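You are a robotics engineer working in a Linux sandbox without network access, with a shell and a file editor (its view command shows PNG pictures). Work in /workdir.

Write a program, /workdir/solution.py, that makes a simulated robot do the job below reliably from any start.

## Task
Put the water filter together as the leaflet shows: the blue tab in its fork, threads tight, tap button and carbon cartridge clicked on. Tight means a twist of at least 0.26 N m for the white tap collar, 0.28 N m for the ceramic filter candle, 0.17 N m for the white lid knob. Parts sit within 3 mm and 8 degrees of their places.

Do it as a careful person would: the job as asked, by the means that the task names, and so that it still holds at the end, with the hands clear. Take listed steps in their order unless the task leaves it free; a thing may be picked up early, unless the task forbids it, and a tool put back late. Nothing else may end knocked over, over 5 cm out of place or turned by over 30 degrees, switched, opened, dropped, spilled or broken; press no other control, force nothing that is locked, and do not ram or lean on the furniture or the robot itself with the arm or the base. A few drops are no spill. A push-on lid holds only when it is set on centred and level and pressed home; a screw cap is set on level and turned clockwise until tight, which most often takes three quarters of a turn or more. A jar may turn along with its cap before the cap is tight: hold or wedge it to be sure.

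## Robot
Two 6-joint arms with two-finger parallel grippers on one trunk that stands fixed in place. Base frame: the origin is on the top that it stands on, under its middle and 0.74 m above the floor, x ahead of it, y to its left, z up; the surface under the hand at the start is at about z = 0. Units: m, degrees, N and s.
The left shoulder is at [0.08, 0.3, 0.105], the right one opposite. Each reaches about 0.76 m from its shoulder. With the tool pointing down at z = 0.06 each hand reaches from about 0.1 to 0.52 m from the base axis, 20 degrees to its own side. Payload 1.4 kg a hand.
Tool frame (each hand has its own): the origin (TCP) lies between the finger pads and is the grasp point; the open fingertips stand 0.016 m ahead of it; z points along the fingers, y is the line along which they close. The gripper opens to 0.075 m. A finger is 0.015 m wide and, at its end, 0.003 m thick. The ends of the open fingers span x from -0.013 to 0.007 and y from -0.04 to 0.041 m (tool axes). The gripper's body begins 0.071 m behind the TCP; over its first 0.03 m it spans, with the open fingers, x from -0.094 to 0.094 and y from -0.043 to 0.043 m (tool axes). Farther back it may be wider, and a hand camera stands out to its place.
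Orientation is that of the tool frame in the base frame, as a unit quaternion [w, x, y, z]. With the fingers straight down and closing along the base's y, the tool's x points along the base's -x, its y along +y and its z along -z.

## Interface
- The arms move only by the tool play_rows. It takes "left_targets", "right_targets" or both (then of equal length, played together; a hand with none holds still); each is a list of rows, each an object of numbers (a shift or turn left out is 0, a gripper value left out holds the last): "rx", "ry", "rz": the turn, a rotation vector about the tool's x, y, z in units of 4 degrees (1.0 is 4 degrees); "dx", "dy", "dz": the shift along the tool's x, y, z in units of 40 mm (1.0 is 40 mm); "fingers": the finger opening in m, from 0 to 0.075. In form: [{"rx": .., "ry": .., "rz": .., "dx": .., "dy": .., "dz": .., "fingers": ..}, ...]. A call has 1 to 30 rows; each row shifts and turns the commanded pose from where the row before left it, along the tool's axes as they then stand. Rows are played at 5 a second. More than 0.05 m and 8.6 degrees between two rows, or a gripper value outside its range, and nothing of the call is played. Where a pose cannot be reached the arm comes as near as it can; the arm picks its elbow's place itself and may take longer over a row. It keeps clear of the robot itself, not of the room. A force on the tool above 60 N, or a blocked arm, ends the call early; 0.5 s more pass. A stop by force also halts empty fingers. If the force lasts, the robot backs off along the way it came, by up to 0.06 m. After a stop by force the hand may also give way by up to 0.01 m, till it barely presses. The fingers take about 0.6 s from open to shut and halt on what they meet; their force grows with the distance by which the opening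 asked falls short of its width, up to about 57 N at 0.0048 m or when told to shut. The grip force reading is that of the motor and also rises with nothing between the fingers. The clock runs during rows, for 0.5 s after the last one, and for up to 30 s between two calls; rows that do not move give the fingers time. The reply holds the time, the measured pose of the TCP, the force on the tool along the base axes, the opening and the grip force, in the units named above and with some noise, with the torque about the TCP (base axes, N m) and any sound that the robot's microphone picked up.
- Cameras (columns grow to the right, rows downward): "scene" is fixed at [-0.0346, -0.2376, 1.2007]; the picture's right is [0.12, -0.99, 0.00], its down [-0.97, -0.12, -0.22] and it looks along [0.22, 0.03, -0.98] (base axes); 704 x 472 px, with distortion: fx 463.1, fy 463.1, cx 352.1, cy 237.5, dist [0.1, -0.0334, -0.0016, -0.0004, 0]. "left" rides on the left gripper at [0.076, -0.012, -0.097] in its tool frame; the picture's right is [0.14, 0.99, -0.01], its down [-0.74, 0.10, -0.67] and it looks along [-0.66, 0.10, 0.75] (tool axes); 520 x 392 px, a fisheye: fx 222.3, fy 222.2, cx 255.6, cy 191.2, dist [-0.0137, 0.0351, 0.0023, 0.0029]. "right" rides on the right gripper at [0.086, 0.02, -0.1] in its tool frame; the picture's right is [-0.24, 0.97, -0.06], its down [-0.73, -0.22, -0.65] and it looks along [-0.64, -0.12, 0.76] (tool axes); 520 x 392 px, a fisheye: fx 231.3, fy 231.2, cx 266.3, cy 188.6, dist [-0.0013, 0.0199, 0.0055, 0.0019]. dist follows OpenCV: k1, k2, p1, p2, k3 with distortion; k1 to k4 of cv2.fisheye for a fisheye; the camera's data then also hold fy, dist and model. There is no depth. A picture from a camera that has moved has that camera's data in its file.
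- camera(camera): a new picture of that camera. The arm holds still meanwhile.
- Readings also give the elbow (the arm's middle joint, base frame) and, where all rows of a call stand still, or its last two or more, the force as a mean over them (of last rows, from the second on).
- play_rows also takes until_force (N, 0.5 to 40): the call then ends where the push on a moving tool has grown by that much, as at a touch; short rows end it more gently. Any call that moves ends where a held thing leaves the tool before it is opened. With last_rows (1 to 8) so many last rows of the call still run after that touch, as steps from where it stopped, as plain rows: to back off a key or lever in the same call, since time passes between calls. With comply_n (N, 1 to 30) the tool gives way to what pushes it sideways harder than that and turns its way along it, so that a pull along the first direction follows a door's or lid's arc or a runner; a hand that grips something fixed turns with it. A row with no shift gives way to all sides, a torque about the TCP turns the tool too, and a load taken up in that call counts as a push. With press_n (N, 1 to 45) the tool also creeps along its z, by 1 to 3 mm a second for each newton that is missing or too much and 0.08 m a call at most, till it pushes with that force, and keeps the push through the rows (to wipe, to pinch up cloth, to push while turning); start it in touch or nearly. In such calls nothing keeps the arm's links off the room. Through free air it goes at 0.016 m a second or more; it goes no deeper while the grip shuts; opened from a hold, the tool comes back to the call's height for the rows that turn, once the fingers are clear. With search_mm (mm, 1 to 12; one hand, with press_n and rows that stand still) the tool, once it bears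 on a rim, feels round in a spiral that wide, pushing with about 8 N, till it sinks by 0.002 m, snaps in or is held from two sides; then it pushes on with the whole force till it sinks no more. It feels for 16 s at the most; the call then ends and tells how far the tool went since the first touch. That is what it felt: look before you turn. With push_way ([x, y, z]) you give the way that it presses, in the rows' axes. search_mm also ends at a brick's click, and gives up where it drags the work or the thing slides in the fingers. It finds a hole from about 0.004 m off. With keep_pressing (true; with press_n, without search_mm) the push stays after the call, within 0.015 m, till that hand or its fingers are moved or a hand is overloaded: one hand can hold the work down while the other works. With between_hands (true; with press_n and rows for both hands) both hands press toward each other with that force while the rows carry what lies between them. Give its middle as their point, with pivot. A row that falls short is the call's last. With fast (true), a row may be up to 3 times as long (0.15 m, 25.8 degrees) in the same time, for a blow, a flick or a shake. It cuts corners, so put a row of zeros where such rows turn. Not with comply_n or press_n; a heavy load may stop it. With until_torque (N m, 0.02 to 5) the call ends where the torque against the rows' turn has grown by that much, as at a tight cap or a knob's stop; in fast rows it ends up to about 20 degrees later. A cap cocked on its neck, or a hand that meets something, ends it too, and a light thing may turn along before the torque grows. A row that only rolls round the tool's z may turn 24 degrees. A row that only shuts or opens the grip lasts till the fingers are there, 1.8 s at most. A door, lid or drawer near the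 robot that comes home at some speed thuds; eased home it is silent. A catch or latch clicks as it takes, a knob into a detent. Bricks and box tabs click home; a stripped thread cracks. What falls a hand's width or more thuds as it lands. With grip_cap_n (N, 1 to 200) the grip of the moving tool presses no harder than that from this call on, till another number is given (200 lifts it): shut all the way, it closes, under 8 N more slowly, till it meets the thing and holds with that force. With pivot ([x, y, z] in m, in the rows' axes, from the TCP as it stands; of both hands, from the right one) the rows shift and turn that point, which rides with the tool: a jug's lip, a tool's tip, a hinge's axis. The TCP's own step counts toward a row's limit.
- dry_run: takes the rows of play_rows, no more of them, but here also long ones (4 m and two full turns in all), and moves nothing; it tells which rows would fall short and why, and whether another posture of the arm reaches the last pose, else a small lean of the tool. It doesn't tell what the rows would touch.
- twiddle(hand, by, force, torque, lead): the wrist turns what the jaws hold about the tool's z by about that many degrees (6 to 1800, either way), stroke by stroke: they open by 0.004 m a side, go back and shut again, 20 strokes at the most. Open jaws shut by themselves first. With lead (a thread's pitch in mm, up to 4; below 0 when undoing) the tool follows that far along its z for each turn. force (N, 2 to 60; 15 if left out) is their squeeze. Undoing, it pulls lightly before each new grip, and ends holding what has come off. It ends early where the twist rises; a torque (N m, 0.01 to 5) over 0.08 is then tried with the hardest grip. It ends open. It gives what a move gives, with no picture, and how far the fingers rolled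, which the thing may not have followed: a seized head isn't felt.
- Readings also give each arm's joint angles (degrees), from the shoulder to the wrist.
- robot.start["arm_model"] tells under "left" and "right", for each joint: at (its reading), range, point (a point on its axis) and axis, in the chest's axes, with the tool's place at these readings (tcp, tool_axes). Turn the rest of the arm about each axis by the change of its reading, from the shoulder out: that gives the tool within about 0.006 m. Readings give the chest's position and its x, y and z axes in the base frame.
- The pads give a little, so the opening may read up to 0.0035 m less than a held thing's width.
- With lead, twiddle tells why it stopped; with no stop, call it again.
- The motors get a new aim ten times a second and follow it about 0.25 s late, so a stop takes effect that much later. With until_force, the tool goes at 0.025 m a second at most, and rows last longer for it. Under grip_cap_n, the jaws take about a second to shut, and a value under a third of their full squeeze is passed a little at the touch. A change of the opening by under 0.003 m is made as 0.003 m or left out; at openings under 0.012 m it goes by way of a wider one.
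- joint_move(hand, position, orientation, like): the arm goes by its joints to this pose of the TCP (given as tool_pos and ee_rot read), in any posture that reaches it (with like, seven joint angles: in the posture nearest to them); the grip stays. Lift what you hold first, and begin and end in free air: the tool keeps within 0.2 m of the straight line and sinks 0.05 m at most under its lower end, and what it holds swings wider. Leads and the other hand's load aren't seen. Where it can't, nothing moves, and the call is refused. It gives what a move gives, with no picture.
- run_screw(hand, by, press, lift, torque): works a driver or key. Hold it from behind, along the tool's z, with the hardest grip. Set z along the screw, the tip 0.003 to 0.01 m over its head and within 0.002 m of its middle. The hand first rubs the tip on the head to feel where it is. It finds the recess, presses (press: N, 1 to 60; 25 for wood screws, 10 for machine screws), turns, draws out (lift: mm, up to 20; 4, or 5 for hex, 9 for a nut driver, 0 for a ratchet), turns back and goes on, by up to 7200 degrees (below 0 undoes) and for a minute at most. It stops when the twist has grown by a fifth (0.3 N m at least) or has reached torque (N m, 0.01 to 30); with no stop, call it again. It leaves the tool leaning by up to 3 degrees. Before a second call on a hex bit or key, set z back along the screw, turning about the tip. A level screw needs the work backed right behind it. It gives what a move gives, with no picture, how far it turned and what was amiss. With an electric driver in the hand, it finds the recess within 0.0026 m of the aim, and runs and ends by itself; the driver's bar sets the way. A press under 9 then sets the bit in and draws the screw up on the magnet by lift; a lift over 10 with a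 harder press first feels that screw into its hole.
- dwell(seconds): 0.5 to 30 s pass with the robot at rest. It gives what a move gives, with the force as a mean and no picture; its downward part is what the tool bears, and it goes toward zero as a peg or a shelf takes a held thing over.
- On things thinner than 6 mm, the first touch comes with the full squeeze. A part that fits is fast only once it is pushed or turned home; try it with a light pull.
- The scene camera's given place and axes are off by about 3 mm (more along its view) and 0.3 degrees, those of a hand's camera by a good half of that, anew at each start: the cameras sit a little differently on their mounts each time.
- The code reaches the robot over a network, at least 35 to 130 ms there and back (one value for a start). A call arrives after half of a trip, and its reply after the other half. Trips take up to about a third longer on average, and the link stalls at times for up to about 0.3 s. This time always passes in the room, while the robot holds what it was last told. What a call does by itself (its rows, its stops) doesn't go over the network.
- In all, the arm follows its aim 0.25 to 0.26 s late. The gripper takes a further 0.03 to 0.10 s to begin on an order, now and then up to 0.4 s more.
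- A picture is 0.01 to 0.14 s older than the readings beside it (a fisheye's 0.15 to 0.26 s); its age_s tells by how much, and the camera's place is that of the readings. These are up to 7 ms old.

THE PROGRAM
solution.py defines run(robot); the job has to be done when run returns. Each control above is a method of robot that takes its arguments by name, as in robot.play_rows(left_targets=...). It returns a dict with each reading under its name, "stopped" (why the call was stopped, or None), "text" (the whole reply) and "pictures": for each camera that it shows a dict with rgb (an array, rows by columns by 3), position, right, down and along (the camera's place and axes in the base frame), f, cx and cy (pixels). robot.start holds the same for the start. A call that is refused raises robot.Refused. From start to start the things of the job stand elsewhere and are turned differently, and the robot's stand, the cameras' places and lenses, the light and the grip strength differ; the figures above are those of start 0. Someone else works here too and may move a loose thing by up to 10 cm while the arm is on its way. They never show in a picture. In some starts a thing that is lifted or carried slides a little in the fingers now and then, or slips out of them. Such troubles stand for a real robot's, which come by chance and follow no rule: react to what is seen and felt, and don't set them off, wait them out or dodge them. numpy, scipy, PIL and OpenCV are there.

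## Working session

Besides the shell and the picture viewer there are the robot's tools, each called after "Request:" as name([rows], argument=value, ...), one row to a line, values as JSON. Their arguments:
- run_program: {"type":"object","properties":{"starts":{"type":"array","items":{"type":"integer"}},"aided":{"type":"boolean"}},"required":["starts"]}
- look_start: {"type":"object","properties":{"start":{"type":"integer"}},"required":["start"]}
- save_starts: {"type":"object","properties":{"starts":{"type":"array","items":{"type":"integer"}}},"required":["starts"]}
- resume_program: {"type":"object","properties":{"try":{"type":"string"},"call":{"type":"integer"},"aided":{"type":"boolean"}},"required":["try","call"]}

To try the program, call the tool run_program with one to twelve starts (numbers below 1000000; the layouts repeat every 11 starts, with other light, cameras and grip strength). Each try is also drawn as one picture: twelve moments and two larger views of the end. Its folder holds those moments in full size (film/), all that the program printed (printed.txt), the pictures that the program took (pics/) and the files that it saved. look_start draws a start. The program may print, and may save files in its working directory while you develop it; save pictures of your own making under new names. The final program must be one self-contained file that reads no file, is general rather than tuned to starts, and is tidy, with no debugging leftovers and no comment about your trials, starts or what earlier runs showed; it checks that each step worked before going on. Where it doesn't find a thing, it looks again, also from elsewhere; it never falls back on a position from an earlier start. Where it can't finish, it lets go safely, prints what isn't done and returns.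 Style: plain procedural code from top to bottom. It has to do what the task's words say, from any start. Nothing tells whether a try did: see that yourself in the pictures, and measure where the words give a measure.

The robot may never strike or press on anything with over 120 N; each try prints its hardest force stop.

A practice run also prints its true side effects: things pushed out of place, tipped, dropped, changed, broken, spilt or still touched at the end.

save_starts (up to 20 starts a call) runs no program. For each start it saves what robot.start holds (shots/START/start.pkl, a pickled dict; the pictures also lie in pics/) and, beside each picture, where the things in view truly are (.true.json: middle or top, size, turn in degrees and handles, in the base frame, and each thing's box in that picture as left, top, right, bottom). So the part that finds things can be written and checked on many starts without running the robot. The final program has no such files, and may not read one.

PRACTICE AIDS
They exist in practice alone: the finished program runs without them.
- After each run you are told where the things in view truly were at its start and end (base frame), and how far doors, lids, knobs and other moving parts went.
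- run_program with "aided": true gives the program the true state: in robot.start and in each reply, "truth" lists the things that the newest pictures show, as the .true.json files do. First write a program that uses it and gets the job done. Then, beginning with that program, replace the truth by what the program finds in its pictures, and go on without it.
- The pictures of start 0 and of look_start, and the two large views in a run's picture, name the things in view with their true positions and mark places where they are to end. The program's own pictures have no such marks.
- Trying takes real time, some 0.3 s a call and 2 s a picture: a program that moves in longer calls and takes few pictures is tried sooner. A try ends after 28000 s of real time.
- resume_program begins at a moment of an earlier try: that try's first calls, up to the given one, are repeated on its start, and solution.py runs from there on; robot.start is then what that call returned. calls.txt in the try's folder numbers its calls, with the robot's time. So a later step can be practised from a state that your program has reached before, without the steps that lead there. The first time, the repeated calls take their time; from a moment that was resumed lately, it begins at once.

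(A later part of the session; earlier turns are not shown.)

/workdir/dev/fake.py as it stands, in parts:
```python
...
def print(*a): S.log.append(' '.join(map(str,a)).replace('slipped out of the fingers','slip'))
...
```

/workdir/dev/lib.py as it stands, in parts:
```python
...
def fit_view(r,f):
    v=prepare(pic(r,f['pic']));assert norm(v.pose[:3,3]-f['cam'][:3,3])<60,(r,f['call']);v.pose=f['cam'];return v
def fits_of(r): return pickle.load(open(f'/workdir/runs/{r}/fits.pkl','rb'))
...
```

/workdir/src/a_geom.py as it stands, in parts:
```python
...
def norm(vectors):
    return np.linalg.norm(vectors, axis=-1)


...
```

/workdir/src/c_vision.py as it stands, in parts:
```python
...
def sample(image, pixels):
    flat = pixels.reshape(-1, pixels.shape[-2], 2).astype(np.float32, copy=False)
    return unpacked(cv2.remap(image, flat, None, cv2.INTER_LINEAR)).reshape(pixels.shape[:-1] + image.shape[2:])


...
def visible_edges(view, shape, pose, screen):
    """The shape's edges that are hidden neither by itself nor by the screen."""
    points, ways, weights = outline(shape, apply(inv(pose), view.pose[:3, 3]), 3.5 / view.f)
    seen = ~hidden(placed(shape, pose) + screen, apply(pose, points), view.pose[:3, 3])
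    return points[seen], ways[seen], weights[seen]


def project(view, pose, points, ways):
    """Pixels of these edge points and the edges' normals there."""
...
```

```bash
cd /workdir && sed -n '/^MARKS/,/^def /p;/^def believed/,$p' src/h_scene.py; cat dev/hooks.py | head -120
```

```text
MARKS = {
    "base": (1, 0.37, 0.5, [(84.1, 44.9), (32, 51.3), (83.8, 120.3)], [(82, 85, GLASS)]),
    "lid": (1, 0.4, 0.4, [(86.8, 10)], [(35, 18, BLUE), (72, 14, BLUE)]),
    "deck": (1, 0.35, 0.55, [(79.9, 18.4), (87, 10)], [(25, 18.4, WHITE), (65, 18.4, WHITE)]),
    "tank": (1, 0.42, 0.5, [(83.4, 116.4), (83.4, 0)], [(82, 58, GLASS)]),
    "sleeve": (3, 0.45, 0.5, [(22.9, 69), (20.2, 69)], [(21.5, 68, MESH), (21.5, 50, MESH)]),
    "washer": (3, 0.6, 0.55, [(16.8, 3), (5.9, 3)], [(11.5, 4.5, BLACK), (1, 2, GREY), (24, 0, PLAIN)]),
    "button": (1, 0.6, 0.55, [(13.4, 14.6)], [(2, 18, BLUE), (8, 17, BLUE), (28, 0, PLAIN)]),
    "candle": (3, 0.3, 0.5, [], [(4, 37, CLAY), (14, 28, CLAY), (58, 0, PLAIN)]),
    "collar": (1, 0.58, 0.55, [(15.8, 20.3), (5.2, 20.3)], [(11, 20.3, WHITE), (1, 20.3, HOLE)]),
    "seal": (1, 0.5, 0.5, [(14.9, 3), (10.8, 3)], [(12.8, 4.6, RED), (22, 0, PLAIN), (2, 0, GREY)]),
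    "knob": (1, 0.55, 0.6, [(17.3, 24.8)], [(2, 28.5, WHITE), (7, 28, WHITE), (12, 27, WHITE), (34, 0, PLAIN)]),
    "mineral": (1, 0.45, 0.55, [(27.3, 30.6), (12.4, 38)], [(20, 30.6, WHITE), (5, 39.3, WHITE)]),
    "carbon": (1, 0.28, 0.45, [(26.8, 28.4)], [(8, 29.6, MOTTLED), (20, 29.6, MOTTLED), (40, 20, PLAIN)]),
    "spindle": (1, 0.18, 0.5, [(9.3, 37)], [(0, 26, STEEL), (5, 38, STEEL), (0, 52, STEEL), (22, 30, SMOOTH), (16, 0, SMOOTH)]),
}


def silhouette(view, shape, margin=2):
def believed(kind, found):
    """The poses of those candidates that may be further things of this kind, the likeliest first."""
    edges, colours = MARKS[kind][1:3]
    for score, colour, pose in sorted(found, key=lambda each: (edges - each[0]) * (each[1] - colours)):
        place = place_of(kind, pose)
        new = all(norm(place[:2] - footprint(it)[0]) > 12 for it in cell.mistaken if it.kind == kind)
        if missing(kind) > 0 and score > edges and colour > colours and new and apart(kind, pose):
            yield pose


def register(views, thing):
    """Lets the filter learn from a large thing in the hands' views that show it, and places them all anew."""
    shows = [showing(view, thing.shape, thing.pose) for view in views]
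    for i in np.argsort(shows)[::-1]:
        if shows[i] > 0.008:
            locate(take_up(views[i]), thing)
    for view in views:
        take_up(view)


def find_bare_base(scene, views):
    """Finds the base in each view by itself, since the views do not agree well yet, and takes the place that most bear out.
    Its round body then brings the views together, and they tell how it is turned."""
    shape = SHAPES["base"]
    found = [(score * colour, pose) for view in [scene] + views for score, colour, pose in candidates([view], "base", 1)
             if score > MARKS["base"][1] and colour > MARKS["base"][2] and showing(view, shape, pose) > 0.008]
    if not found:
        return
    pose = max(found, key=lambda one: one[0] * sum(merit for merit, each in found if norm((each - one[1])[:3, 3]) < 70))[1]
    overhead = fit(scene, shape[:2], pose, sliding(pose, 25), [])
    cell.base = base = new_thing("base", overhead.pose if overhead.score > 0.4 else pose)
    cell.things.append(base)
    forget(BASE, [8, 8, 3] if overhead.score > 0.4 else [25, 25, 3])
    base.face = shape[:2]
    register(views, base)
    base.face, views = shape, [view for view in [scene] + views if showing(view, shape, base.pose) > 0.008]
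    poses = [fit_near(view, "base", fit(view, shape[:2], base.pose, sliding(base.pose, 5), []).pose[:3, 3] * (1, 1, 0)).pose
             for view in views]
    pose = max(poses, default=pose, key=lambda each: sum(fit(view, shape, each, sliding(each, 5), []).score for view in views))
    base.pose = base.pose @ spin("z", bearing(pose[:3, 0]) - bearing(base.pose[:3, 0]))


def find_things(scene, views):
    """Adds the missing things that show in the scene view and the hands' views, and maps what else stands on the table."""
    doubt, first, cell.clutter = cell.doubt.copy(), not cell.size, []
    if first:
        gauge_size(scene)
    if missing("base"):
        find_bare_base(scene, views)
    for view in [scene] + views:
        cover(view, sum((placed(thing.shape, thing.pose) for thing in standing()), []))
    for kind in list(MARKS)[1:]:
        for pose in believed(kind, candidates([scene] + views, kind)) if missing(kind) and kind not in cell.toppled else ():
            cell.things.append(thing := new_thing(kind, pose))
            if first and kind in WIDE:
                watch(thing, 8)
                register(views, thing)
            for view in [scene] + views:
                cover(view, placed(thing.shape, thing.pose))
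        if kind in ("tank", "carbon", "spindle"):  # after the large parts, before the spindle, and at the end
            map_clutter([scene] + views)
    cell.doubt += 0.1 * doubt * first  # later looks from close by count for more than these


def morphed(area, operation, width):
    disc = cv2.getStructuringElement(cv2.MORPH_ELLIPSE, (int(width / PITCH) | 1,) * 2)
    return cv2.morphologyEx(np.uint8(area), operation, disc) > 0


def map_clutter(views):
    """Maps what is not bare table in most views that show it: low things, and large bright ones that stand tall."""
    known = sum((placed(thing.shape, thing.pose) for thing in standing()), [])
    seen, taken, bright = (np.zeros(MAP.shape[:2]) for _ in range(3))
    for view in views:
        shows = from_above(view, view.valid * ~silhouette(view, known, 5)) > 0
        busy, weight = shows & (from_above(view, np.uint8(view.busy)) > 0), shows * np.sqrt(worth(view, MAP))
        bright += weight * morphed(busy & (from_above(view, view.tone)[..., 0] > -0.7), cv2.MORPH_CLOSE, 70)
        seen, taken = seen + weight, taken + weight * morphed(busy, cv2.MORPH_CLOSE, 24)
    low = morphed(morphed(taken > 0.7 * seen + 0.02, cv2.MORPH_OPEN, 14), cv2.MORPH_ERODE, 4)
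    low &= distances(STAND, MAP) > 22
    tall = (bright > 0.6 * seen) & (MAP[..., 0] > 450)
    tall &= morphed(morphed(tall, cv2.MORPH_OPEN, 110), cv2.MORPH_DILATE, 50)
    cell.clutter, cell.bare = [heap(low, 45), heap(tall, 290, 0.2)], ~low & ~tall


def scene_view():
    picture = cell.robot.camera(camera="scene")["pictures"]["scene"]
    return overview(prepare(picture))


def changed(view):
    """The pixels in which a scene view differs from the first one."""
    ratio = np.log(view.rgb + 0.2) - np.log(cell.first_view.rgb + 0.2)
    return norm(ndimage.gaussian_filter(ratio - np.median(ratio, (0, 1)), (1, 1, 0))) > 0.12


def still_there(view, thing):
    """Whether the thing shows where it was, or cannot be seen there."""
    area = silhouette(view, placed(thing.shape, thing.pose))
    if (view.valid[area] == 0).mean() > 0.3 or (changed(view) | cell.first_view.valid)[area & (view.valid > 0)].mean() < 0.1:
        return True
    found = fit(view, thing.shape, thing.pose, sliding(thing.pose, 4), [])
    edges, colours = MARKS[thing.kind][1:3]
    return found.score > 0.85 * edges and colour_match(view, thing.kind, found.pose) > 0.9 * colours


def tour():
    """Views of the whole table from the cameras of the empty hands: each arm swings in stretched, and out again bent."""
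    postures = [(heading, 14, 62, 84, 64, 95) for heading in range(-95, 60, 29)]
    postures += [(heading, -14, 92, 84, 120, -85) for heading in range(50, -130, -35)]
    views = []
    for arm in [arm for arm in cell.arms if not arm.load]:
        for posture in postures:
            joints = np.array([posture, np.subtract(posture, (0, 12, 18, 0, 0, 0))])
            for goal in true_tool(arm, joints)[clearance(arm, joints, 0, obstacles()) == ROOM][:1]:
                travel(arm, goal, 0)
                views.append(overview(snap(arm)))
        park(arm, 105)
    return views


def survey():
    """Looks over the table with the arms swung aside, and drops the things that are gone.
    The hands' cameras then look for all that is missing. Gives the scene view."""
    for arm in cell.arms:
        park(arm, 105)
    scene = scene_view()
    cell.first_view = cell.first_view or scene
    kept = [arm.load for arm in cell.arms] + [find_base(scene)] if cell.base else []
    cell.things = [it for it in cell.things if any(it is each for each in kept) or still_there(scene, it)]
    cell.base = None if missing("base") else cell.base
    if any(missing(kind) > (bool(cell.loose) and kind == cell.loose.kind) for kind in set(MARKS) - cell.toppled):
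        find_things(scene, tour())
    cover(scene, sum((placed(thing.shape, thing.pose) for thing in standing()), []))
    loosen(BASE, [8, 8, 2])
    return scene


def find_base(view):
    """Finds the filter again if it has been moved, and leaves it out of the view. Gives it, unless it is still bare."""
    base = cell.base
    if cell.fitted or cell.loose:
        near, far = (fit(view, base.shape, base.pose, np.eye(6)[:, (0, 1, 5)] * spread, []) for spread in ((7, 7, 1), (45, 45, 8)))
        base.pose = far.pose if far.score > near.score + 0.08 else base.pose
        cover(view, placed(base.shape, base.pose))
        return base


# ================================================================ DEV HOOKS
import pickle,json,sys,time
np.set_printoptions(precision=1,suppress=True,linewidth=200)
NAMES={'filter base':'base','red tap seal':'seal','tap spindle':'spindle','mineral stone cartridge':'mineral','candle deck':'deck','black rubber washer':'washer','blue mesh sleeve':'sleeve','clear upper tank':'tank','blue filter lid':'lid','white tap collar':'collar','blue tap button':'button','black carbon cartridge':'carbon','ceramic filter candle':'candle','white lid knob':'knob'}
DEV=SimpleNamespace(crops=[],tags=[],n=0,truth=[],fits=[],spent={},calls=0,t0=time.time())
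import ctypes,resource
def trim(): ctypes.CDLL('libc.so.6').malloc_trim(0)
def P(*a):
    print(f"[{DEV.calls}|{cell.reply.get('time_s',0):.0f}]",*[round(x,2) if isinstance(x,(float,np.floating)) else x for x in a])
def dev_crop(v,items,size=300,margin=12):
    px=[project(v,Q,e[0],e[1])[0] for Q,e in items if len(e[0])] or [np.zeros((1,2))];al=np.concatenate(px);al=al[sample(v.valid,al[None])[0]>0]
    if len(al)<3: al=np.array([[0,0],v.valid.shape[::-1]])
    c=(al.max(0)+al.min(0))/2;r=(al.max(0)-al.min(0)).max()/2+margin;z=size/2/r
    M=np.array([[-z,0,z*c[0]+size/2],[0,-z,z*c[1]+size/2]]) if v.model=='fisheye' else np.array([[z,0,-z*c[0]+size/2],[0,z,-z*c[1]+size/2]])
    im=cv2.warpAffine(np.clip(v.rgb*190,0,255).astype(np.uint8),M,(size,size),flags=cv2.INTER_CUBIC)
    for p in px:
        for u in p@M[:,:2].T+M[:,2]: cv2.circle(im,tuple(np.round(np.clip(u,-999,999)*8).astype(int).tolist()),6,(255,0,0),-1,cv2.LINE_AA,3)
    return im
_fit=fit
def fit(view,shape,pose,spread,screen):
    f=_fit(view,shape,pose,spread,screen)
    if view.model=='fisheye' and not hasattr(view,'tone'):
        who=sys._getframe(1).f_code.co_name
        im=dev_crop(view,[(f.pose,visible_edges(view,shape,f.pose,screen))])
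        cv2.putText(im,f"{len(DEV.crops)} c{DEV.calls} {who[:8]} {f.score:.2f} v{norm(f.values):.1f}",(2,12),0,0.42,(255,255,0),1)
        DEV.crops.append(im)
        if len(DEV.crops)%20==0: dev_save();trim()
        DEV.fits.append(dict(call=DEV.calls,pic=DEV.n,cam=view.pose.copy(),shape=shape,pose=pose,spread=spread,screen=screen,found=f,who=sys._getframe(2).f_code.co_name if who=='best_fit' else who,truth=DEV.truth))
    return f
def dev_save():
    for k in range(0,len(DEV.crops),20):
        if DEV.crops[k] is None: continue
        ims=DEV.crops[k:k+20];DEV.crops[k:k+20]=[None]*len(ims);W=np.zeros((300*((len(ims)+4)//5),1500,3),np.uint8)
        for i,im in enumerate(ims): W[i//5*300:i//5*300+300,i%5*300:i%5*300+300]=im
        cv2.imwrite(f'fits{k//20:02d}.jpg',W[:,:,::-1],[cv2.IMWRITE_JPEG_QUALITY,88])
class Spy:
    def __init__(s,r): s.r=r;s.start=r.start;s.Refused=r.Refused;DEV.truth=r.start.get('truth',[])
    def __getattr__(s,k):
        def call(**kw):
            DEV.calls+=1;t=time.time();t1=cell.reply['time_s'] if hasattr(cell,'reply') else 0;out=getattr(s.r,k)(**kw)
            key=k+('+press' if 'press_n' in kw else '')+('+load' if any(a.load for a in cell.arms) and k!='camera' else '');e=DEV.spent.setdefault(key,[0,0,0]);e[0]+=1;e[1]+=time.time()-t;e[2]+=out.get('time_s',t1)-t1
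            if out.get('truth'): DEV.truth=out['truth']
            DEV.n+=k=='camera'
            if k=='camera': trim()
            odd=[l for l in out['text'].split('\n') if l.strip() and not l.startswith(('time_s','left_','right_','left joints','right joints','chest ','stops so','every row'))]
            odd+=[f'{q}={out[q]}' for q in out if q not in('stopped','text','truth','pictures') and not q.startswith(('time_s','left','right','chest ','stop','every row'))]
            if k!='camera' and (odd or out['stopped']): P('  >>',(' | '.join(odd) or out['stopped']).replace("; the commanded pose now lies on the row's line, as far along as the tool got",'')[:330])
            return out
        return call
def truth(kind):
    return [(np.array(t['centre'])*1000,t['tilt'],t['yaw'],t['foot_top_z']) for t in DEV.truth if NAMES.get(t['name'])==kind]
def the(kind): return [t for t in cell.things if t.kind==kind][0]
class Slim(pickle.Pickler):
    def reducer_override(s,o):
        if isinstance(o,np.ndarray) and id(o) in GRIDS: return np.load,(GRIDS[id(o)],)
        return NotImplemented
GRIDS={id(b['grid']):f'/workdir/dev/grids/{k}{i}.npy' for k,s in SHAPES.items() for i,b in enumerate(s) if 'grid' in b}
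def slim(o,f): Slim(f).dump(o)
def keep(name='state.pkl',**more):
    slim({k:v for k,v in vars(cell).items() if k not in('robot','reply')}|{'dev':dict(calls=DEV.calls,truth=DEV.truth,**more)},open(f'{name}','wb'));P('KEPT',name)
def restore(robot,path):
    vars(cell).update(pickle.load(open('/workdir/runs/'+path,'rb')));[vars(t).setdefault('cover',[]) for t in cell.things+[cell.loose] if t];[vars(a).setdefault('saw_base',-99) for a in cell.arms];cell.rng=np.random.default_rng(0);cell.robot=robot;note(robot.start);DEV.calls=cell.dev['calls'];DEV.truth=DEV.truth or cell.dev['truth'];return cell.dev
def brief(x):
    if isinstance(x,SimpleNamespace):
        if getattr(x,'pose',0) is None: return x.kind
        if hasattr(x,'merit'): return f'plan({x.arm.name} w{x.way} t{x.tilt:.0f} {x.pick:.0f}>{x.put:.0f} s{x.stroke} m{x.merit:.0f})'
        if hasattr(x,'score'): return f'fit({x.score:.2f} v{norm(x.values):.1f} l{lean(x.pose):.0f})'
        if hasattr(x,'kind'): return f'{x.kind}{x.pose[:3,3].round()}'
        return getattr(x,'name','view')
    if isinstance(x,np.ndarray): return str((x[:3,3] if x.shape==(4,4) else x).round(1)) if x.size<17 else 'arr'
    if isinstance(x,(float,np.floating)): return f'{x:.1f}'
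    if isinstance(x,(tuple,list)): return '('+' '.join(map(brief,x))+')'
    return 'fn' if callable(x) else str(x)[:30]
def trace(name,extra=None):
    f=globals()[name]
    def g(*a,**k):
        out=f(*a,**k);P(name,*[brief(x) for x in a],*[f'{q}={brief(v)}' for q,v in k.items()],'->',brief(out),*([extra(*a)] if extra else []));return out
    globals()[name]=g
def arm_state(arm,*a): return f'F{arm.force} T{np.round(arm.torque,2).tolist()} o{arm.opening:.1f} z{true_tool(arm)[2,3]:.1f}'
def base_truth():
    t=truth('base')
    if not t: return ''
    return f'base est {cell.base.pose[:3,3]} {bearing(cell.base.pose[:3,0]):.1f} size {cell.size:.3f} true {t[0][0]} tilt {t[0][1]} yaw {t[0][2]} {t[0][3]}'
for _n,_e in (('next_carry',None),('look_at',None),('examine',None),('search',lambda k,p:f'{[(brief(t),round(lean(t.pose))) for t in cell.things if t.kind==k]} true {truth(k)}'),('wall_grasp',None),('best_drag',None),('drag',lambda t:truth(t.kind)),('take_off',None),('go_above',None),('lower',arm_state),('grip',arm_state),('best_hand',None),('seat_check',None),('set_down',None),('calibrate',lambda a:base_truth()),
              ('check_hold',lambda v:f'slid {offset_of(inv(v.arm.load.grasped)@v.arm.load.hold)}'),
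              ('survey',lambda *a:f'missing {[k for k in MARKS if missing(k)]}')): trace(_n,_e)
_run=globals().get('run')
def run(robot):
    import traceback
    real=sys.stdout;sys.stdout=open('log.txt','w',buffering=1)
    try: experiment(Spy(robot))
    except Exception as e:
        traceback.print_exc(file=sys.stdout);print(repr(e)[:100],file=real)
    finally:
        slim(DEV.fits,open('fits.pkl','wb'))
        dev_save();print('real',round(time.time()-DEV.t0),'MB',resource.getrusage(0).ru_maxrss//1024,'cpu',round(time.process_time()),{k:[round(x) for x in e] for k,e in DEV.spent.items()})
def steps(first,last):
    for i in range(first,last):
        P('=== STEP',i,STEPS[i]);do_step(*STEPS[i]);P(base_truth(),truth(STEPS[i][0]));keep(f's{i+1}.pkl')
_place=place
def place(kind,seat):
    out=_place(kind,seat)
    keep(f'p{len(cell.fitted)}.pkl',arm=out.name)
    return out
trace('off_seat');trace('felt_side')
_see_base=see_base
def see_base(arm):
    v=_see_base(arm);fr=sys._getframe(1)
    if fr.f_code.co_name=='screw':
        kind,seat=fr.f_locals['kind'],fr.f_locals['seat']
        f=_fit(v,SHAPES[kind],cell.base.pose@seat,[0.7,0.7,4,3,3,0.01],screen_for(v,cell.base)+placed(cell.built,cell.base.pose))
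        P('  part',round(f.score,2),offset_of(inv(cell.base.pose@seat)@f.pose)[:5],'base',cell.base.pose[:3,3],round(bearing(cell.base.pose[:3,0]),1),[(t[0].tolist(),t[2]) for t in truth('deck')+[x for x in truth(kind) if x[0][2]>70]])
    return v
_bear=bear
def bear(arm,point,force,turns,*a,**k):
    t=true_tool(arm);out=_bear(arm,point,force,turns,*a,**k)
    P('  bear',force,round(turns[-1],1),'moved',apply(true_tool(arm)@inv(t),point)-point,offset_of(true_tool(arm)@inv(t))[3:],arm_state(arm),np.round(arm.strain,0) if force>10 else '')
    return out
```

```bash
cd /workdir && ls runs/076_start71 | head -50 | tr '\n' ' '; echo; sed -n '1,8p;60,64p' runs/076_start71/calls.txt | cut -c1-400; ls runs/076_start71/pics | wc -l; grep -n "shunned" src/*.py; sed -n '/^def obstacles/,/^def /p;/^def standing/,/^def /p' src/*.py; cat src/e_arm.py | sed -n '/^def set_up/,/^def /p'; df -h /workdir | tail -1
```

```text
calls.txt film film.png fits.pkl fits00.jpg fits01.jpg fits02.jpg fits03.jpg fits04.jpg fits05.jpg fits06.jpg fits07.jpg fits08.jpg fits09.jpg fits10.jpg fits11.jpg fits12.jpg fits13.jpg fits14.jpg fits15.jpg fits16.jpg fits17.jpg fits18.jpg fits19.jpg fits20.jpg fits21.jpg fits22.jpg fits23.jpg fits24.jpg fits25.jpg fits26.jpg fits27.jpg fits28.jpg fits29.jpg fits30.jpg fits31.jpg fits32.jpg fits33.jpg fits34.jpg fits35.jpg fits36.jpg fits37.jpg fits38.jpg fits39.jpg fits40.jpg log.txt p0.pkl p1.pkl p2.pkl p3.pkl 
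1 1.5 s play_rows
2 2.9 s play_rows
3 3.0 s dry_run
4 6.7 s play_rows
5 6.8 s dry_run
6 10.6 s play_rows
7 10.6 s camera
8 10.9 s dry_run
60 63.7 s camera
61 63.9 s dry_run
62 66.1 s play_rows
63 66.1 s camera
64 66.3 s dry_run
416
src/e_arm.py:108:                                 strain=0.0, shunned=[], saw_base=-np.inf, block=slice(i * count, (i + 1) * count))
src/f_motion.py:180:    bars = [(posture, min(14, 0.8 * np.abs(ends - posture).max(1).min())) for posture, _, cost in arm.shunned if cost == np.inf]
src/f_motion.py:248:            arm.shunned.append((way[int(short[1]) - 1], 7, np.inf))
src/i_plan.py:64:    for posture, within, cost in arm.shunned:
src/k_build.py:90:    arm.shunned.append((arm.joints, 20, 10))
def standing():
    return [thing for thing in cell.things if not any(thing is arm.load for arm in cell.arms)]


def lose(thing):
def obstacles(without=None):
    """Everything on the table as one shape."""
    return sum((placed(thing.shape, thing.pose) for thing in standing() if thing is not without), STAND + cell.clutter)


def clearance(arm, joints, opening, around, carried=None):
def set_up(robot):
    """The arms, their cameras' true places on the hands, and the filter."""
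    count = len(ARM_DOUBT)
    cell.robot, cell.heard, cell.count, cell.built, cell.covered = robot, "", 0, SHAPES["base"], 0
    cell.things, cell.mistaken, cell.fitted = [], [], []
    cell.toppled = set()  # the kinds of which a part may not rest as it did; the scene camera cannot make those out
    cell.base = cell.watched = cell.size = cell.loose = None  # loose: a part that rests on the filter, not yet checked
    cell.first_view, cell.last_seen, cell.rng = None, np.zeros(3), np.random.default_rng(0)
    cell.arms = [SimpleNamespace(name=name, side=side, foot=shift(60, 300 * side), load=None, calibrated=False,
                                 strain=0.0, shunned=[], saw_base=-np.inf, block=slice(i * count, (i + 1) * count))
                 for i, (name, side) in enumerate((("left", 1), ("right", -1)))]
    cell.errors = np.zeros(SIZE + 1)
    cell.doubt = np.diag(np.square(ARM_DOUBT * 2 + [0] * 9 + [5, 2.0]))
    note(robot.start)
    for arm in cell.arms:
        view = prepare(robot.start["pictures"][arm.name])
        fingers = match(view, finger_edges(arm.opening), arm.read, np.eye(6, 3) * 1.5)
        arm.bracket = inv(arm.read) @ view.pose
        arm.mount = inv(fingers.pose) @ view.pose if fingers.score > 0.5 else arm.bracket
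        slopes = slopes_of(lambda errors: true_tool(arm, errors=errors)[:3, 3], cell.errors)
        gain = cell.doubt @ slopes.T @ inv(slopes @ cell.doubt @ slopes.T + 4.0 ** 2 * np.eye(3))
        cell.doubt -= gain @ slopes @ cell.doubt
/dev/vda        252G   33G   49G  41% /
```

```bash
cd /workdir && cat src/f_motion.py
```

```text
# ---------------------------------------------------------------- keeping clear and moving

ROW_UNITS = {"dx": 40, "dy": 40, "dz": 40, "rx": 4, "ry": 4, "rz": 4}
ROOM = 22.0  # more clearance than this counts no further
ALOFT = np.array([0.0, 10, 50, 70, 90, 0])  # joint angles with the hand high above everything
UPPER_ARM, FOREARM = [box((-35, 35), (-40, 40), (-30, 300), 0)], [box((-35, 275), (-40, 40), (-30, 100), 0)]
ELBOW_ROOM = [box((-50, 50), (-56, 56), (-40, 310), 0)]  # what a hand leaves free round the other upper arm
WRIST_LINK = [box((-40, 35), (-35, 35), (-110, 0), 0), box((35, 100), (-29, 29), (-103, -45), 0)]
ARM_BALLS = [np.array([(0, 0, z, 38) for z in (150, 190, 230, 264)]),
             np.array([(x, 0, min(x, 60), 36) for x in (45, 90, 130, 170, 210, 245)]),
             np.array([(0, 0, -40, 36), (40, 0, -74, 35), (72, 0, -74, 37)])]
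STAND = [post(0, 0, 54, 50, -10), dict(box((-24, 24), (-24, 24), (0, 700)), clear=True)] + [
    dict(body, guarded=True) for y in (300, -300)
    for body in (post(64, y, 61, 112, -10), post(60, y, 46, 160), box((22, 102), (y - 106, y + 106), (-10, 57)))]


def arm_shape(arm, joints=None):
    joints = arm.joints if joints is None else joints
    parts = [placed(shape, pose) for shape, pose in zip((UPPER_ARM, FOREARM, WRIST_LINK), links(arm, joints))]
    camera = box(*(arm.mount[:3, 3, None] + ((-65, 25), (-18, 18), (-25, 12))), 0)
    load = placed(arm.load.shape, arm.load.hold) if arm.load else []
    return sum(parts, placed(gripper_shape(arm.opening) + [camera] + load, true_tool(arm, joints)))


def other(arm):
    return cell.arms[arm.side > 0]


def standing():
    return [thing for thing in cell.things if not any(thing is arm.load for arm in cell.arms)]


def lose(thing):
    """Strikes off a part that has fallen, or is not as it seemed. Gives its kind."""
    for arm in cell.arms:
        arm.load = None if arm.load is thing else arm.load
    cell.things = [it for it in cell.things if it is not thing]
    cell.toppled |= {thing.kind} & set(LEANS)
    return thing.kind


def obstacles(without=None):
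    """Everything on the table as one shape."""
    return sum((placed(thing.shape, thing.pose) for thing in standing() if thing is not without), STAND + cell.clutter)


def clearance(arm, joints, opening, around, carried=None):
    """For each set of joint angles, how near the arm and the points it carries come to the shape around."""
    tools = true_tool(arm, joints)
    groups = [(tools, gripper_balls(opening, arm.mount[:3, 3])), *zip(links(arm, joints), ARM_BALLS)]
    if carried is not None:
        groups.append((tools, np.c_[carried, np.zeros(len(carried))]))
    points = np.concatenate([apply(poses, balls[:, :3]) for poses, balls in groups], 1)
    radii = np.concatenate([balls[:, 3] for _, balls in groups])
    over_table = points[..., 2] - cell.errors[TABLE] + 10 * (radii == 0)
    return np.minimum((np.minimum(distances(around, points), over_table) - radii).min(1), ROOM)


def skin(shape):
    """Points that outline a shape for keeping it clear of others."""
    spacing = max(8.0, shape[0]["high"][0] / 5)
    points = np.concatenate([outline(shape, eye, spacing / 1e4)[0] for eye in circle(1e4, 1e3, 8)[:4]])
    return points[np.unique(np.round(points / spacing * 1.2), axis=0, return_index=True)[1]]


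def row(offset=(0.0,), fingers=None):
    """The row for this shift and turn; with fingers, also for that opening."""
    values = {key: float(value / unit) for key, unit, value in zip(ROW_UNITS, ROW_UNITS.values(), offset)}
    return values if fingers is None else dict(values, fingers=float(np.clip(fingers, 0, 75)) / 1000)


def play(arm, rows, **options):
    """Plays the rows. Tells whether a force or torque ended them early."""
    arm.strain = 0.0
    for first in range(0, len(rows), 30):
        try:
            note(cell.robot.play_rows(**{arm.name + "_targets": rows[first:first + 30]}, **options))
        except cell.robot.Refused as refusal:
            raise Trouble(f"a move was refused ({refusal})")
        cell.last_seen = true_tool(arm)[:3, 3] * (1, 1, 0.5) if arm.load else cell.last_seen
        if arm.load and "left the tool" in str(cell.reply["stopped"]):
            raise Lost(f"the {lose(arm.load)} slipped out of the fingers")
        if cell.reply["stopped"] or "out of reach" in cell.reply["text"]:
            break
    return bool(rows and cell.reply["stopped"])


def rows_through(arm, joints, brisk=False, pace=1.0):
    """Rows from the tool's reading through the poses of these joint readings; brisk ones skip some."""
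    if joint_margin(joints).min() < -1:
        raise Trouble(f"the {arm.name} arm does not reach there")

    def length(a, b):
        step = offset_of(inv(a) @ b)
        return max(norm(step[:3]) / 47, norm(step[3:]) / 8.3) / pace

    poses, here, rows = links(arm, joints)[3], links(arm, arm.joints + arm.strain)[3], []
    for i, pose in enumerate(poses):
        if brisk and i + 1 < len(poses) and length(here, poses[i + 1]) < 1:
            continue
        step, count = offset_of(inv(here) @ pose), int(length(here, pose)) + 1
        for k in range(count):
            rows.append(row(offset_of(inv(nudge(step * k / count)) @ nudge(step * (k + 1) / count))))
        here = pose
    return rows


def line(start, goal, stride):
    """Poses on the straight way to goal, at most stride apart."""
    step = offset_of(inv(start) @ goal)
    count = int(max(norm(step[:3]) / stride, norm(step[3:]) / min(stride / 2, 6))) + 1
    return np.array([start @ nudge(step * k / count) for k in range(1, count + 1)])


def move(arm, goal, stride=15.0, rest=1, **options):
    """Moves the tool straight to goal, then rests for so many rows."""
    rows = rows_through(arm, joints_for(arm, line(true_tool(arm), goal, stride)))
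    return play(arm, rows + [row()] * rest, **options)


def settle(arm, goal, within=0.5):
    """Moves to goal and corrects what the soft joints fell short by."""
    for count in range(3):
        error = offset_of(inv(true_tool(arm)) @ goal)
        if norm(error[:3]) < within and norm(error[3:]) < 1:
            return
        if count and norm(error[:3]) > 11 or move(arm, goal):
            raise Trouble(f"the {arm.name} arm is held up")


def leaning(arm, tool):
    """The joint readings for this tool pose, with the hand leaning outward as far as the wrist's range demands."""
    frame = shift(*tool[:3, 3]) @ spin("z", bearing((tool - arm.foot)[:3, 3]))
    joints = joints_for(arm, frame @ spin("y", -np.arange(30.0)) @ inv(frame) @ tool)
    return joints[(joints[:, 3] < HIGH[3]).argmax()]


def rise(arm, height):
    """Straight up by this height, or as far as the arm gets. A hand that has pressed needs a second go."""
    goal = shift(z=height) @ true_tool(arm)
    for _ in range(2):
        joints = np.array([leaning(arm, tool) for tool in line(true_tool(arm), goal, 15.0)])
        joints = joints[np.cumprod(joint_margin(joints) > -0.5) > 0]
        if len(joints) and goal[2, 3] - true_tool(arm)[2, 3] > min(5, height / 2):
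            play(arm, rows_through(arm, joints))


def hop(arm, goal):
    """Goes to a near goal from above. All joints come in the same way each time, so their friction and play repeat."""
    up, over, down = joints_for(arm, np.array([shift(z=9) @ true_tool(arm), shift(z=9) @ goal, goal]))
    swung = np.r_[np.clip([up, over + (0.8, 0, 0, 0, 2, 1.5), over], LOW, HIGH), [down]]
    play(arm, rows_through(arm, swung[[0, 1, 1, 2, 3, 3]]))


def easing(arm):
    """Rows that end a push."""
    return rows_through(arm, np.array([arm.joints] * 3)) if np.any(arm.strain) else []


def set_fingers(arm, opening, rows=4, **options):
    play(arm, easing(arm) + [row(fingers=opening)] * rows, **options)


def off_foot(arm, tools):
    """How far the wrist keeps out of the space over the arm's foot, where the arm cannot follow its rows."""
    return norm((tools @ WRIST - arm.foot)[..., :2, 3]) - 110


def way_to(arm, goal, opening, nearer=0):
    """Joint readings along a free way to the goal's. Branches grow upward from both ends till two can be joined.
    The way comes in two halves; the second is for fingers with this opening. Failing that, it may pass nearer to things."""
    around = obstacles() + arm_shape(other(arm))
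    carried = apply(arm.load.hold, skin(arm.load.shape) - 12 * UP * (arm.load.kind in WIDE)) if arm.load else None
    ends = np.array([arm.joints, goal])
    openings, end_points = (arm.opening, opening), true_tool(arm, ends)[:, :3, 3]
    end_gaps = np.concatenate([clearance(arm, ends[[k]], openings[k], around, carried) for k in (0, 1)])
    innermost = min(off_foot(arm, true_tool(arm, ends)).min() - 4, 0)
    bars = [(posture, min(14, 0.8 * np.abs(ends - posture).max(1).min())) for posture, _, cost in arm.shunned if cost == np.inf]

    def leg(a, b, stride=4 - nearer / 7):
        return np.linspace(a, b, int(np.abs(b - a) @ (1, 1, 0.7, 0.5, 0.4, 0.3) / stride) + 2)[1:]

    def spare(a, b):
        joints = leg(a, b)
        tools = true_tool(arm, joints)
        if off_foot(arm, tools).min() < innermost or any(np.abs(joints - posture).max(1).min() < within for posture, within in bars):
            return -1
        away = norm(tools[:, None, :3, 3] - end_points)
        wanted = np.clip(end_gaps - 2 + 0.15 * away - nearer, np.minimum(end_gaps - 2, 1), ROOM - 2 - nearer / 2).min(1)
        half = away.argmin(1)
        return min((clearance(arm, joints[half == k], openings[k], around, carried) - wanted[half == k]).min() for k in set(half))

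    def over_top(tree):
        stems = (stem + [np.r_[stem[-1][0], ALOFT[1:]]] for stem in tree[:4] + tree[4:][-4:])
        return next((stem for stem in stems if spare(*stem[-2:]) > 0), tree[0])

    rng, trees, tried = cell.rng, [[[end]] for end in ends], set()
    for count in range(12):
        for tree in trees if count else ():
            for length in rng.uniform(0.1, min(0.3 + 0.4 * count, 1.6), 6):
                stem = tree[rng.integers(len(tree)) * (count > 3)]
                step = length * rng.normal((0, -22, -8, 0, 0, 0), (8, 14, 18, 18, 8, 20))
                step += (count in (4, 7, 10)) * (ALOFT - stem[-1]) * (0, 0.6, 0.4, 0.4, 0.4, 0)
                point = np.clip(stem[-1] + step, LOW + 3, HIGH - 3)
                tree += [stem + [point]] if spare(stem[-1], point) > 0 else []
        detours = {(i, j): norm(np.diff(a + b[::-1], axis=0)).sum() * rng.uniform(1, 1 + 0.3 * count * (count > 3))
                   for i, a in enumerate(trees[0]) for j, b in enumerate(trees[1]) if (i, j) not in tried}
        shortest = sorted(detours, key=detours.get)[:14]
        tried.update(shortest)
        pairs = [(trees[0][i], trees[1][j]) for i, j in shortest]
        for first, second in pairs + [map(over_top, trees)] * (count % 4 == 3):
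            if spare(first[-1], second[-1]) > 0:
                corners = first + second[::-1]
                way = np.concatenate([leg(a, b, 1) for a, b in zip(corners, corners[1:])] + [[goal]])
                half = norm(true_tool(arm, way)[:, None, :3, 3] - end_points).argmin(1)
                return np.split(way, [max(half.argmax(), 1)])
    if nearer > 15:
        raise Trouble(f"no free way for the {arm.name} arm")
    return way_to(arm, goal, opening, nearer + 6)


def travel(arm, goal, opening=None):
    """Takes the tool through free air to the goal pose; an empty hand takes on this opening half way."""
    joints = joints_for(arm, goal)
    if joint_margin(joints) < 0:
        raise Trouble(f"the {arm.name} arm does not reach there")
    for _ in range(5):
        halves = way_to(arm, joints, arm.opening if opening is None else opening)
        if not barred(arm, np.concatenate(halves)):
            break
    else:
        raise Trouble(f"the robot is in its {arm.name} arm's way")
    rows = rows_through(arm, np.concatenate(halves), brisk=True)
    if opening is not None:
        rows.insert(len(rows_through(arm, halves[0], brisk=True)) - 1, row(fingers=opening))
    if play(arm, rows + [row()] * 2) or norm(true_tool(arm)[:3, 3] - goal[:3, 3]) > 30:
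        raise Trouble(f"the {arm.name} arm was stopped on its way")


def barred(arm, way):
    """Asks the robot whether its own body bars the way through these joint readings, and bears that in mind."""
    way = way[::-(len(way) // 30 + 1)][::-1]
    with suppress(cell.robot.Refused):
        answer = cell.robot.dry_run(**{arm.name + "_targets": rows_through(arm, way, pace=99)})["text"]
        if short := re.search(r"fall short: row (\d+)", answer):
            arm.shunned.append((way[int(short[1]) - 1], 7, np.inf))
            return True
    return False


def tool_at(point, heading, tilt):
    """The tool pose at a point, with level jaws; the fingers lean from straight down toward the heading."""
    return shift(*point) @ spin("z", heading) @ spin("y", -tilt) @ DOWN


def parked(arm, heading=55):
    """The tool's pose with the arm high and so far to its own side."""
    return arm.foot @ spin("z", heading * arm.side) @ tool_at((290, 0, 260), 0, 40)


def park(arm, heading=55):
    if norm((true_tool(arm) - parked(arm, heading))[:3, 3]) > 30:
        travel(arm, parked(arm, heading))
```

```bash
cd /workdir && diff -rq src old/v17 | head; ls old | sort -V | tail -2; cat /tmp/r1.py; cat dev/ed.py
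```

```text
Files src/g_look.py and old/v17/g_look.py differ
Files src/h_scene.py and old/v17/h_scene.py differ
Files src/k_build.py and old/v17/k_build.py differ
v16
v17
__name__='x';exec(open('/workdir/dev/plan2.py').read())
np.set_printoptions(precision=1,suppress=True,linewidth=200)
def load(p): vars(cell).update(pickle.load(open('/workdir/runs/'+p,'rb')))
import glob
def sub(a,b,count=1):
    hits=[f for f in sorted(glob.glob('/workdir/src/*.py'))+['/workdir/dev/hooks.py'] if a in open(f).read()]
    assert hits,('NOT FOUND',a)
    assert sum(open(f).read().count(a) for f in hits)==count,('COUNT',a,hits)
    for f in hits:
        s=open(f).read();open(f,'w').write(s.replace(a,b))
def func(name,text):
    import re
    for f in sorted(glob.glob('/workdir/src/*.py')):
        s=open(f).read();m=re.search(r'^def '+name+r'\(.*?(?=\n\n\n\S|\n?\Z)',s,re.S|re.M)
        if m:
            new=s[:m.start()]+text.strip('\n')+s[m.end():] if text.strip() else s[:m.start()].rstrip('\n')+s[m.end():]
            open(f,'w').write(new);return
    assert 0,('NO FUNC',name)
```

```bash
cd /workdir && cp -r src old/v18 && cat dev/plan2.py | head -40; cat > /tmp/e1.py <<'E'
exec(open('/tmp/r1.py').read())
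import glob,collections
st=collections.defaultdict(list)
for r in ['076_start75','076_start72','076_start80','076_start74']:
    F=fits_of(r);vc={}
    for f in F:
        if f['who'] not in('locate',) or len(f['shape'])<2 and f['shape'][0]['high'][0]<60: continue
        if f['shape'][0]['high'][0]<60: continue
        if f['call']<600: continue
        v=fit_view(r,f)
        e=visible_edges(v,f['shape'],f['found'].pose,f['screen'])
        n=0 if not len(e[0]) else (e[2]*(sample(v.valid,project(v,f['found'].pose,*e[:2])[0][None])[0]>0)).sum()
        if n<70: print(r,f['call'],len(f['shape']),round(n),round(f['found'].score,2),round(norm(f['found'].values),1))
E
time python3 /tmp/e1.py
```

```text
# plans the whole job on the surveyed tours (cells cached in dev/cells/tourN.pkl)
exec(open('/workdir/dev/tour.py').read());exec(open('/workdir/src/z_run.py').read())
import os
cell.rng=np.random.default_rng(0)
def surveyed(n):
    f=f'/workdir/dev/cells/tour{n}.pkl'
    if not os.path.exists(f):
        V=tour_views(n);find_things(V[1],V[2:]);pickle.dump({k:v for k,v in vars(cell).items() if k not in('robot','reply')},open(f,'wb'))
    vars(cell).update(pickle.load(open(f,'rb')));cell.table_top=table_top();[setattr(t,'shape',SHAPES[t.kind]) for t in cell.things];cell.studs = sorted(STUDS, key=lambda stud: -sum(norm(apply(cell.base.pose, (*stud, 0)) - arm.foot[:3, 3]) for arm in cell.arms))
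def tag(p): return f'{p.arm.name[0]}{p.merit:.0f}t{p.tilt:.0f}'+(f'/{p.stroke:.0f}' if p.stroke else '')
if __name__=='__main__':
  for n in map(int,sys.argv[1:]):
    surveyed(n);out=[];t0=time.time();miss=[k for k in MARKS if missing(k)]
    for kind,stud in STEPS:
        seat=seat_of(kind,stud);loose=[t for t in cell.things if t.kind==kind];o='none'
        if loose:
            o=''
            while True:
                t,p,stop=next_carry(kind,cell.base.pose@seat)
                if not p: o+='FAIL'+str(t.pose[:2,3].round());break
                o+=tag(p)
                if stop is None: break
                o+=f'({t.kind[:3]}{t.pose[0,3]:.0f},{t.pose[1,3]:.0f})>';t.pose=stop;t.stopovers+=1
            cell.things.remove(t)
        add_to_filter(kind,seat,np.zeros(6));out.append(kind[:3]+':'+o)
    print(n,miss,cell.base.pose[:2,3].round(),round(bearing(cell.base.pose[:3,0])),f'{time.time()-t0:.0f}s',' '.join(o for o in out if '>' in o or 'FAIL' in o or 'none' in o or int(re.findall(r'-?\d+',o)[0])<16),flush=True)
076_start75 1197 15 27 0.41 0.9
076_start75 1197 15 33 0.67 3.0
076_start75 1258 15 27 0.41 1.3
076_start75 1258 15 31 0.36 1.9
076_start72 1168 15 5 0.0 0.0
076_start72 1168 15 5 0.0 0.0
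076_start72 1168 15 5 0.0 0.0
076_start80 625 13 46 0.65 0.6
real	1m3.903s
user	1m57.282s
sys	0m2.203s
```

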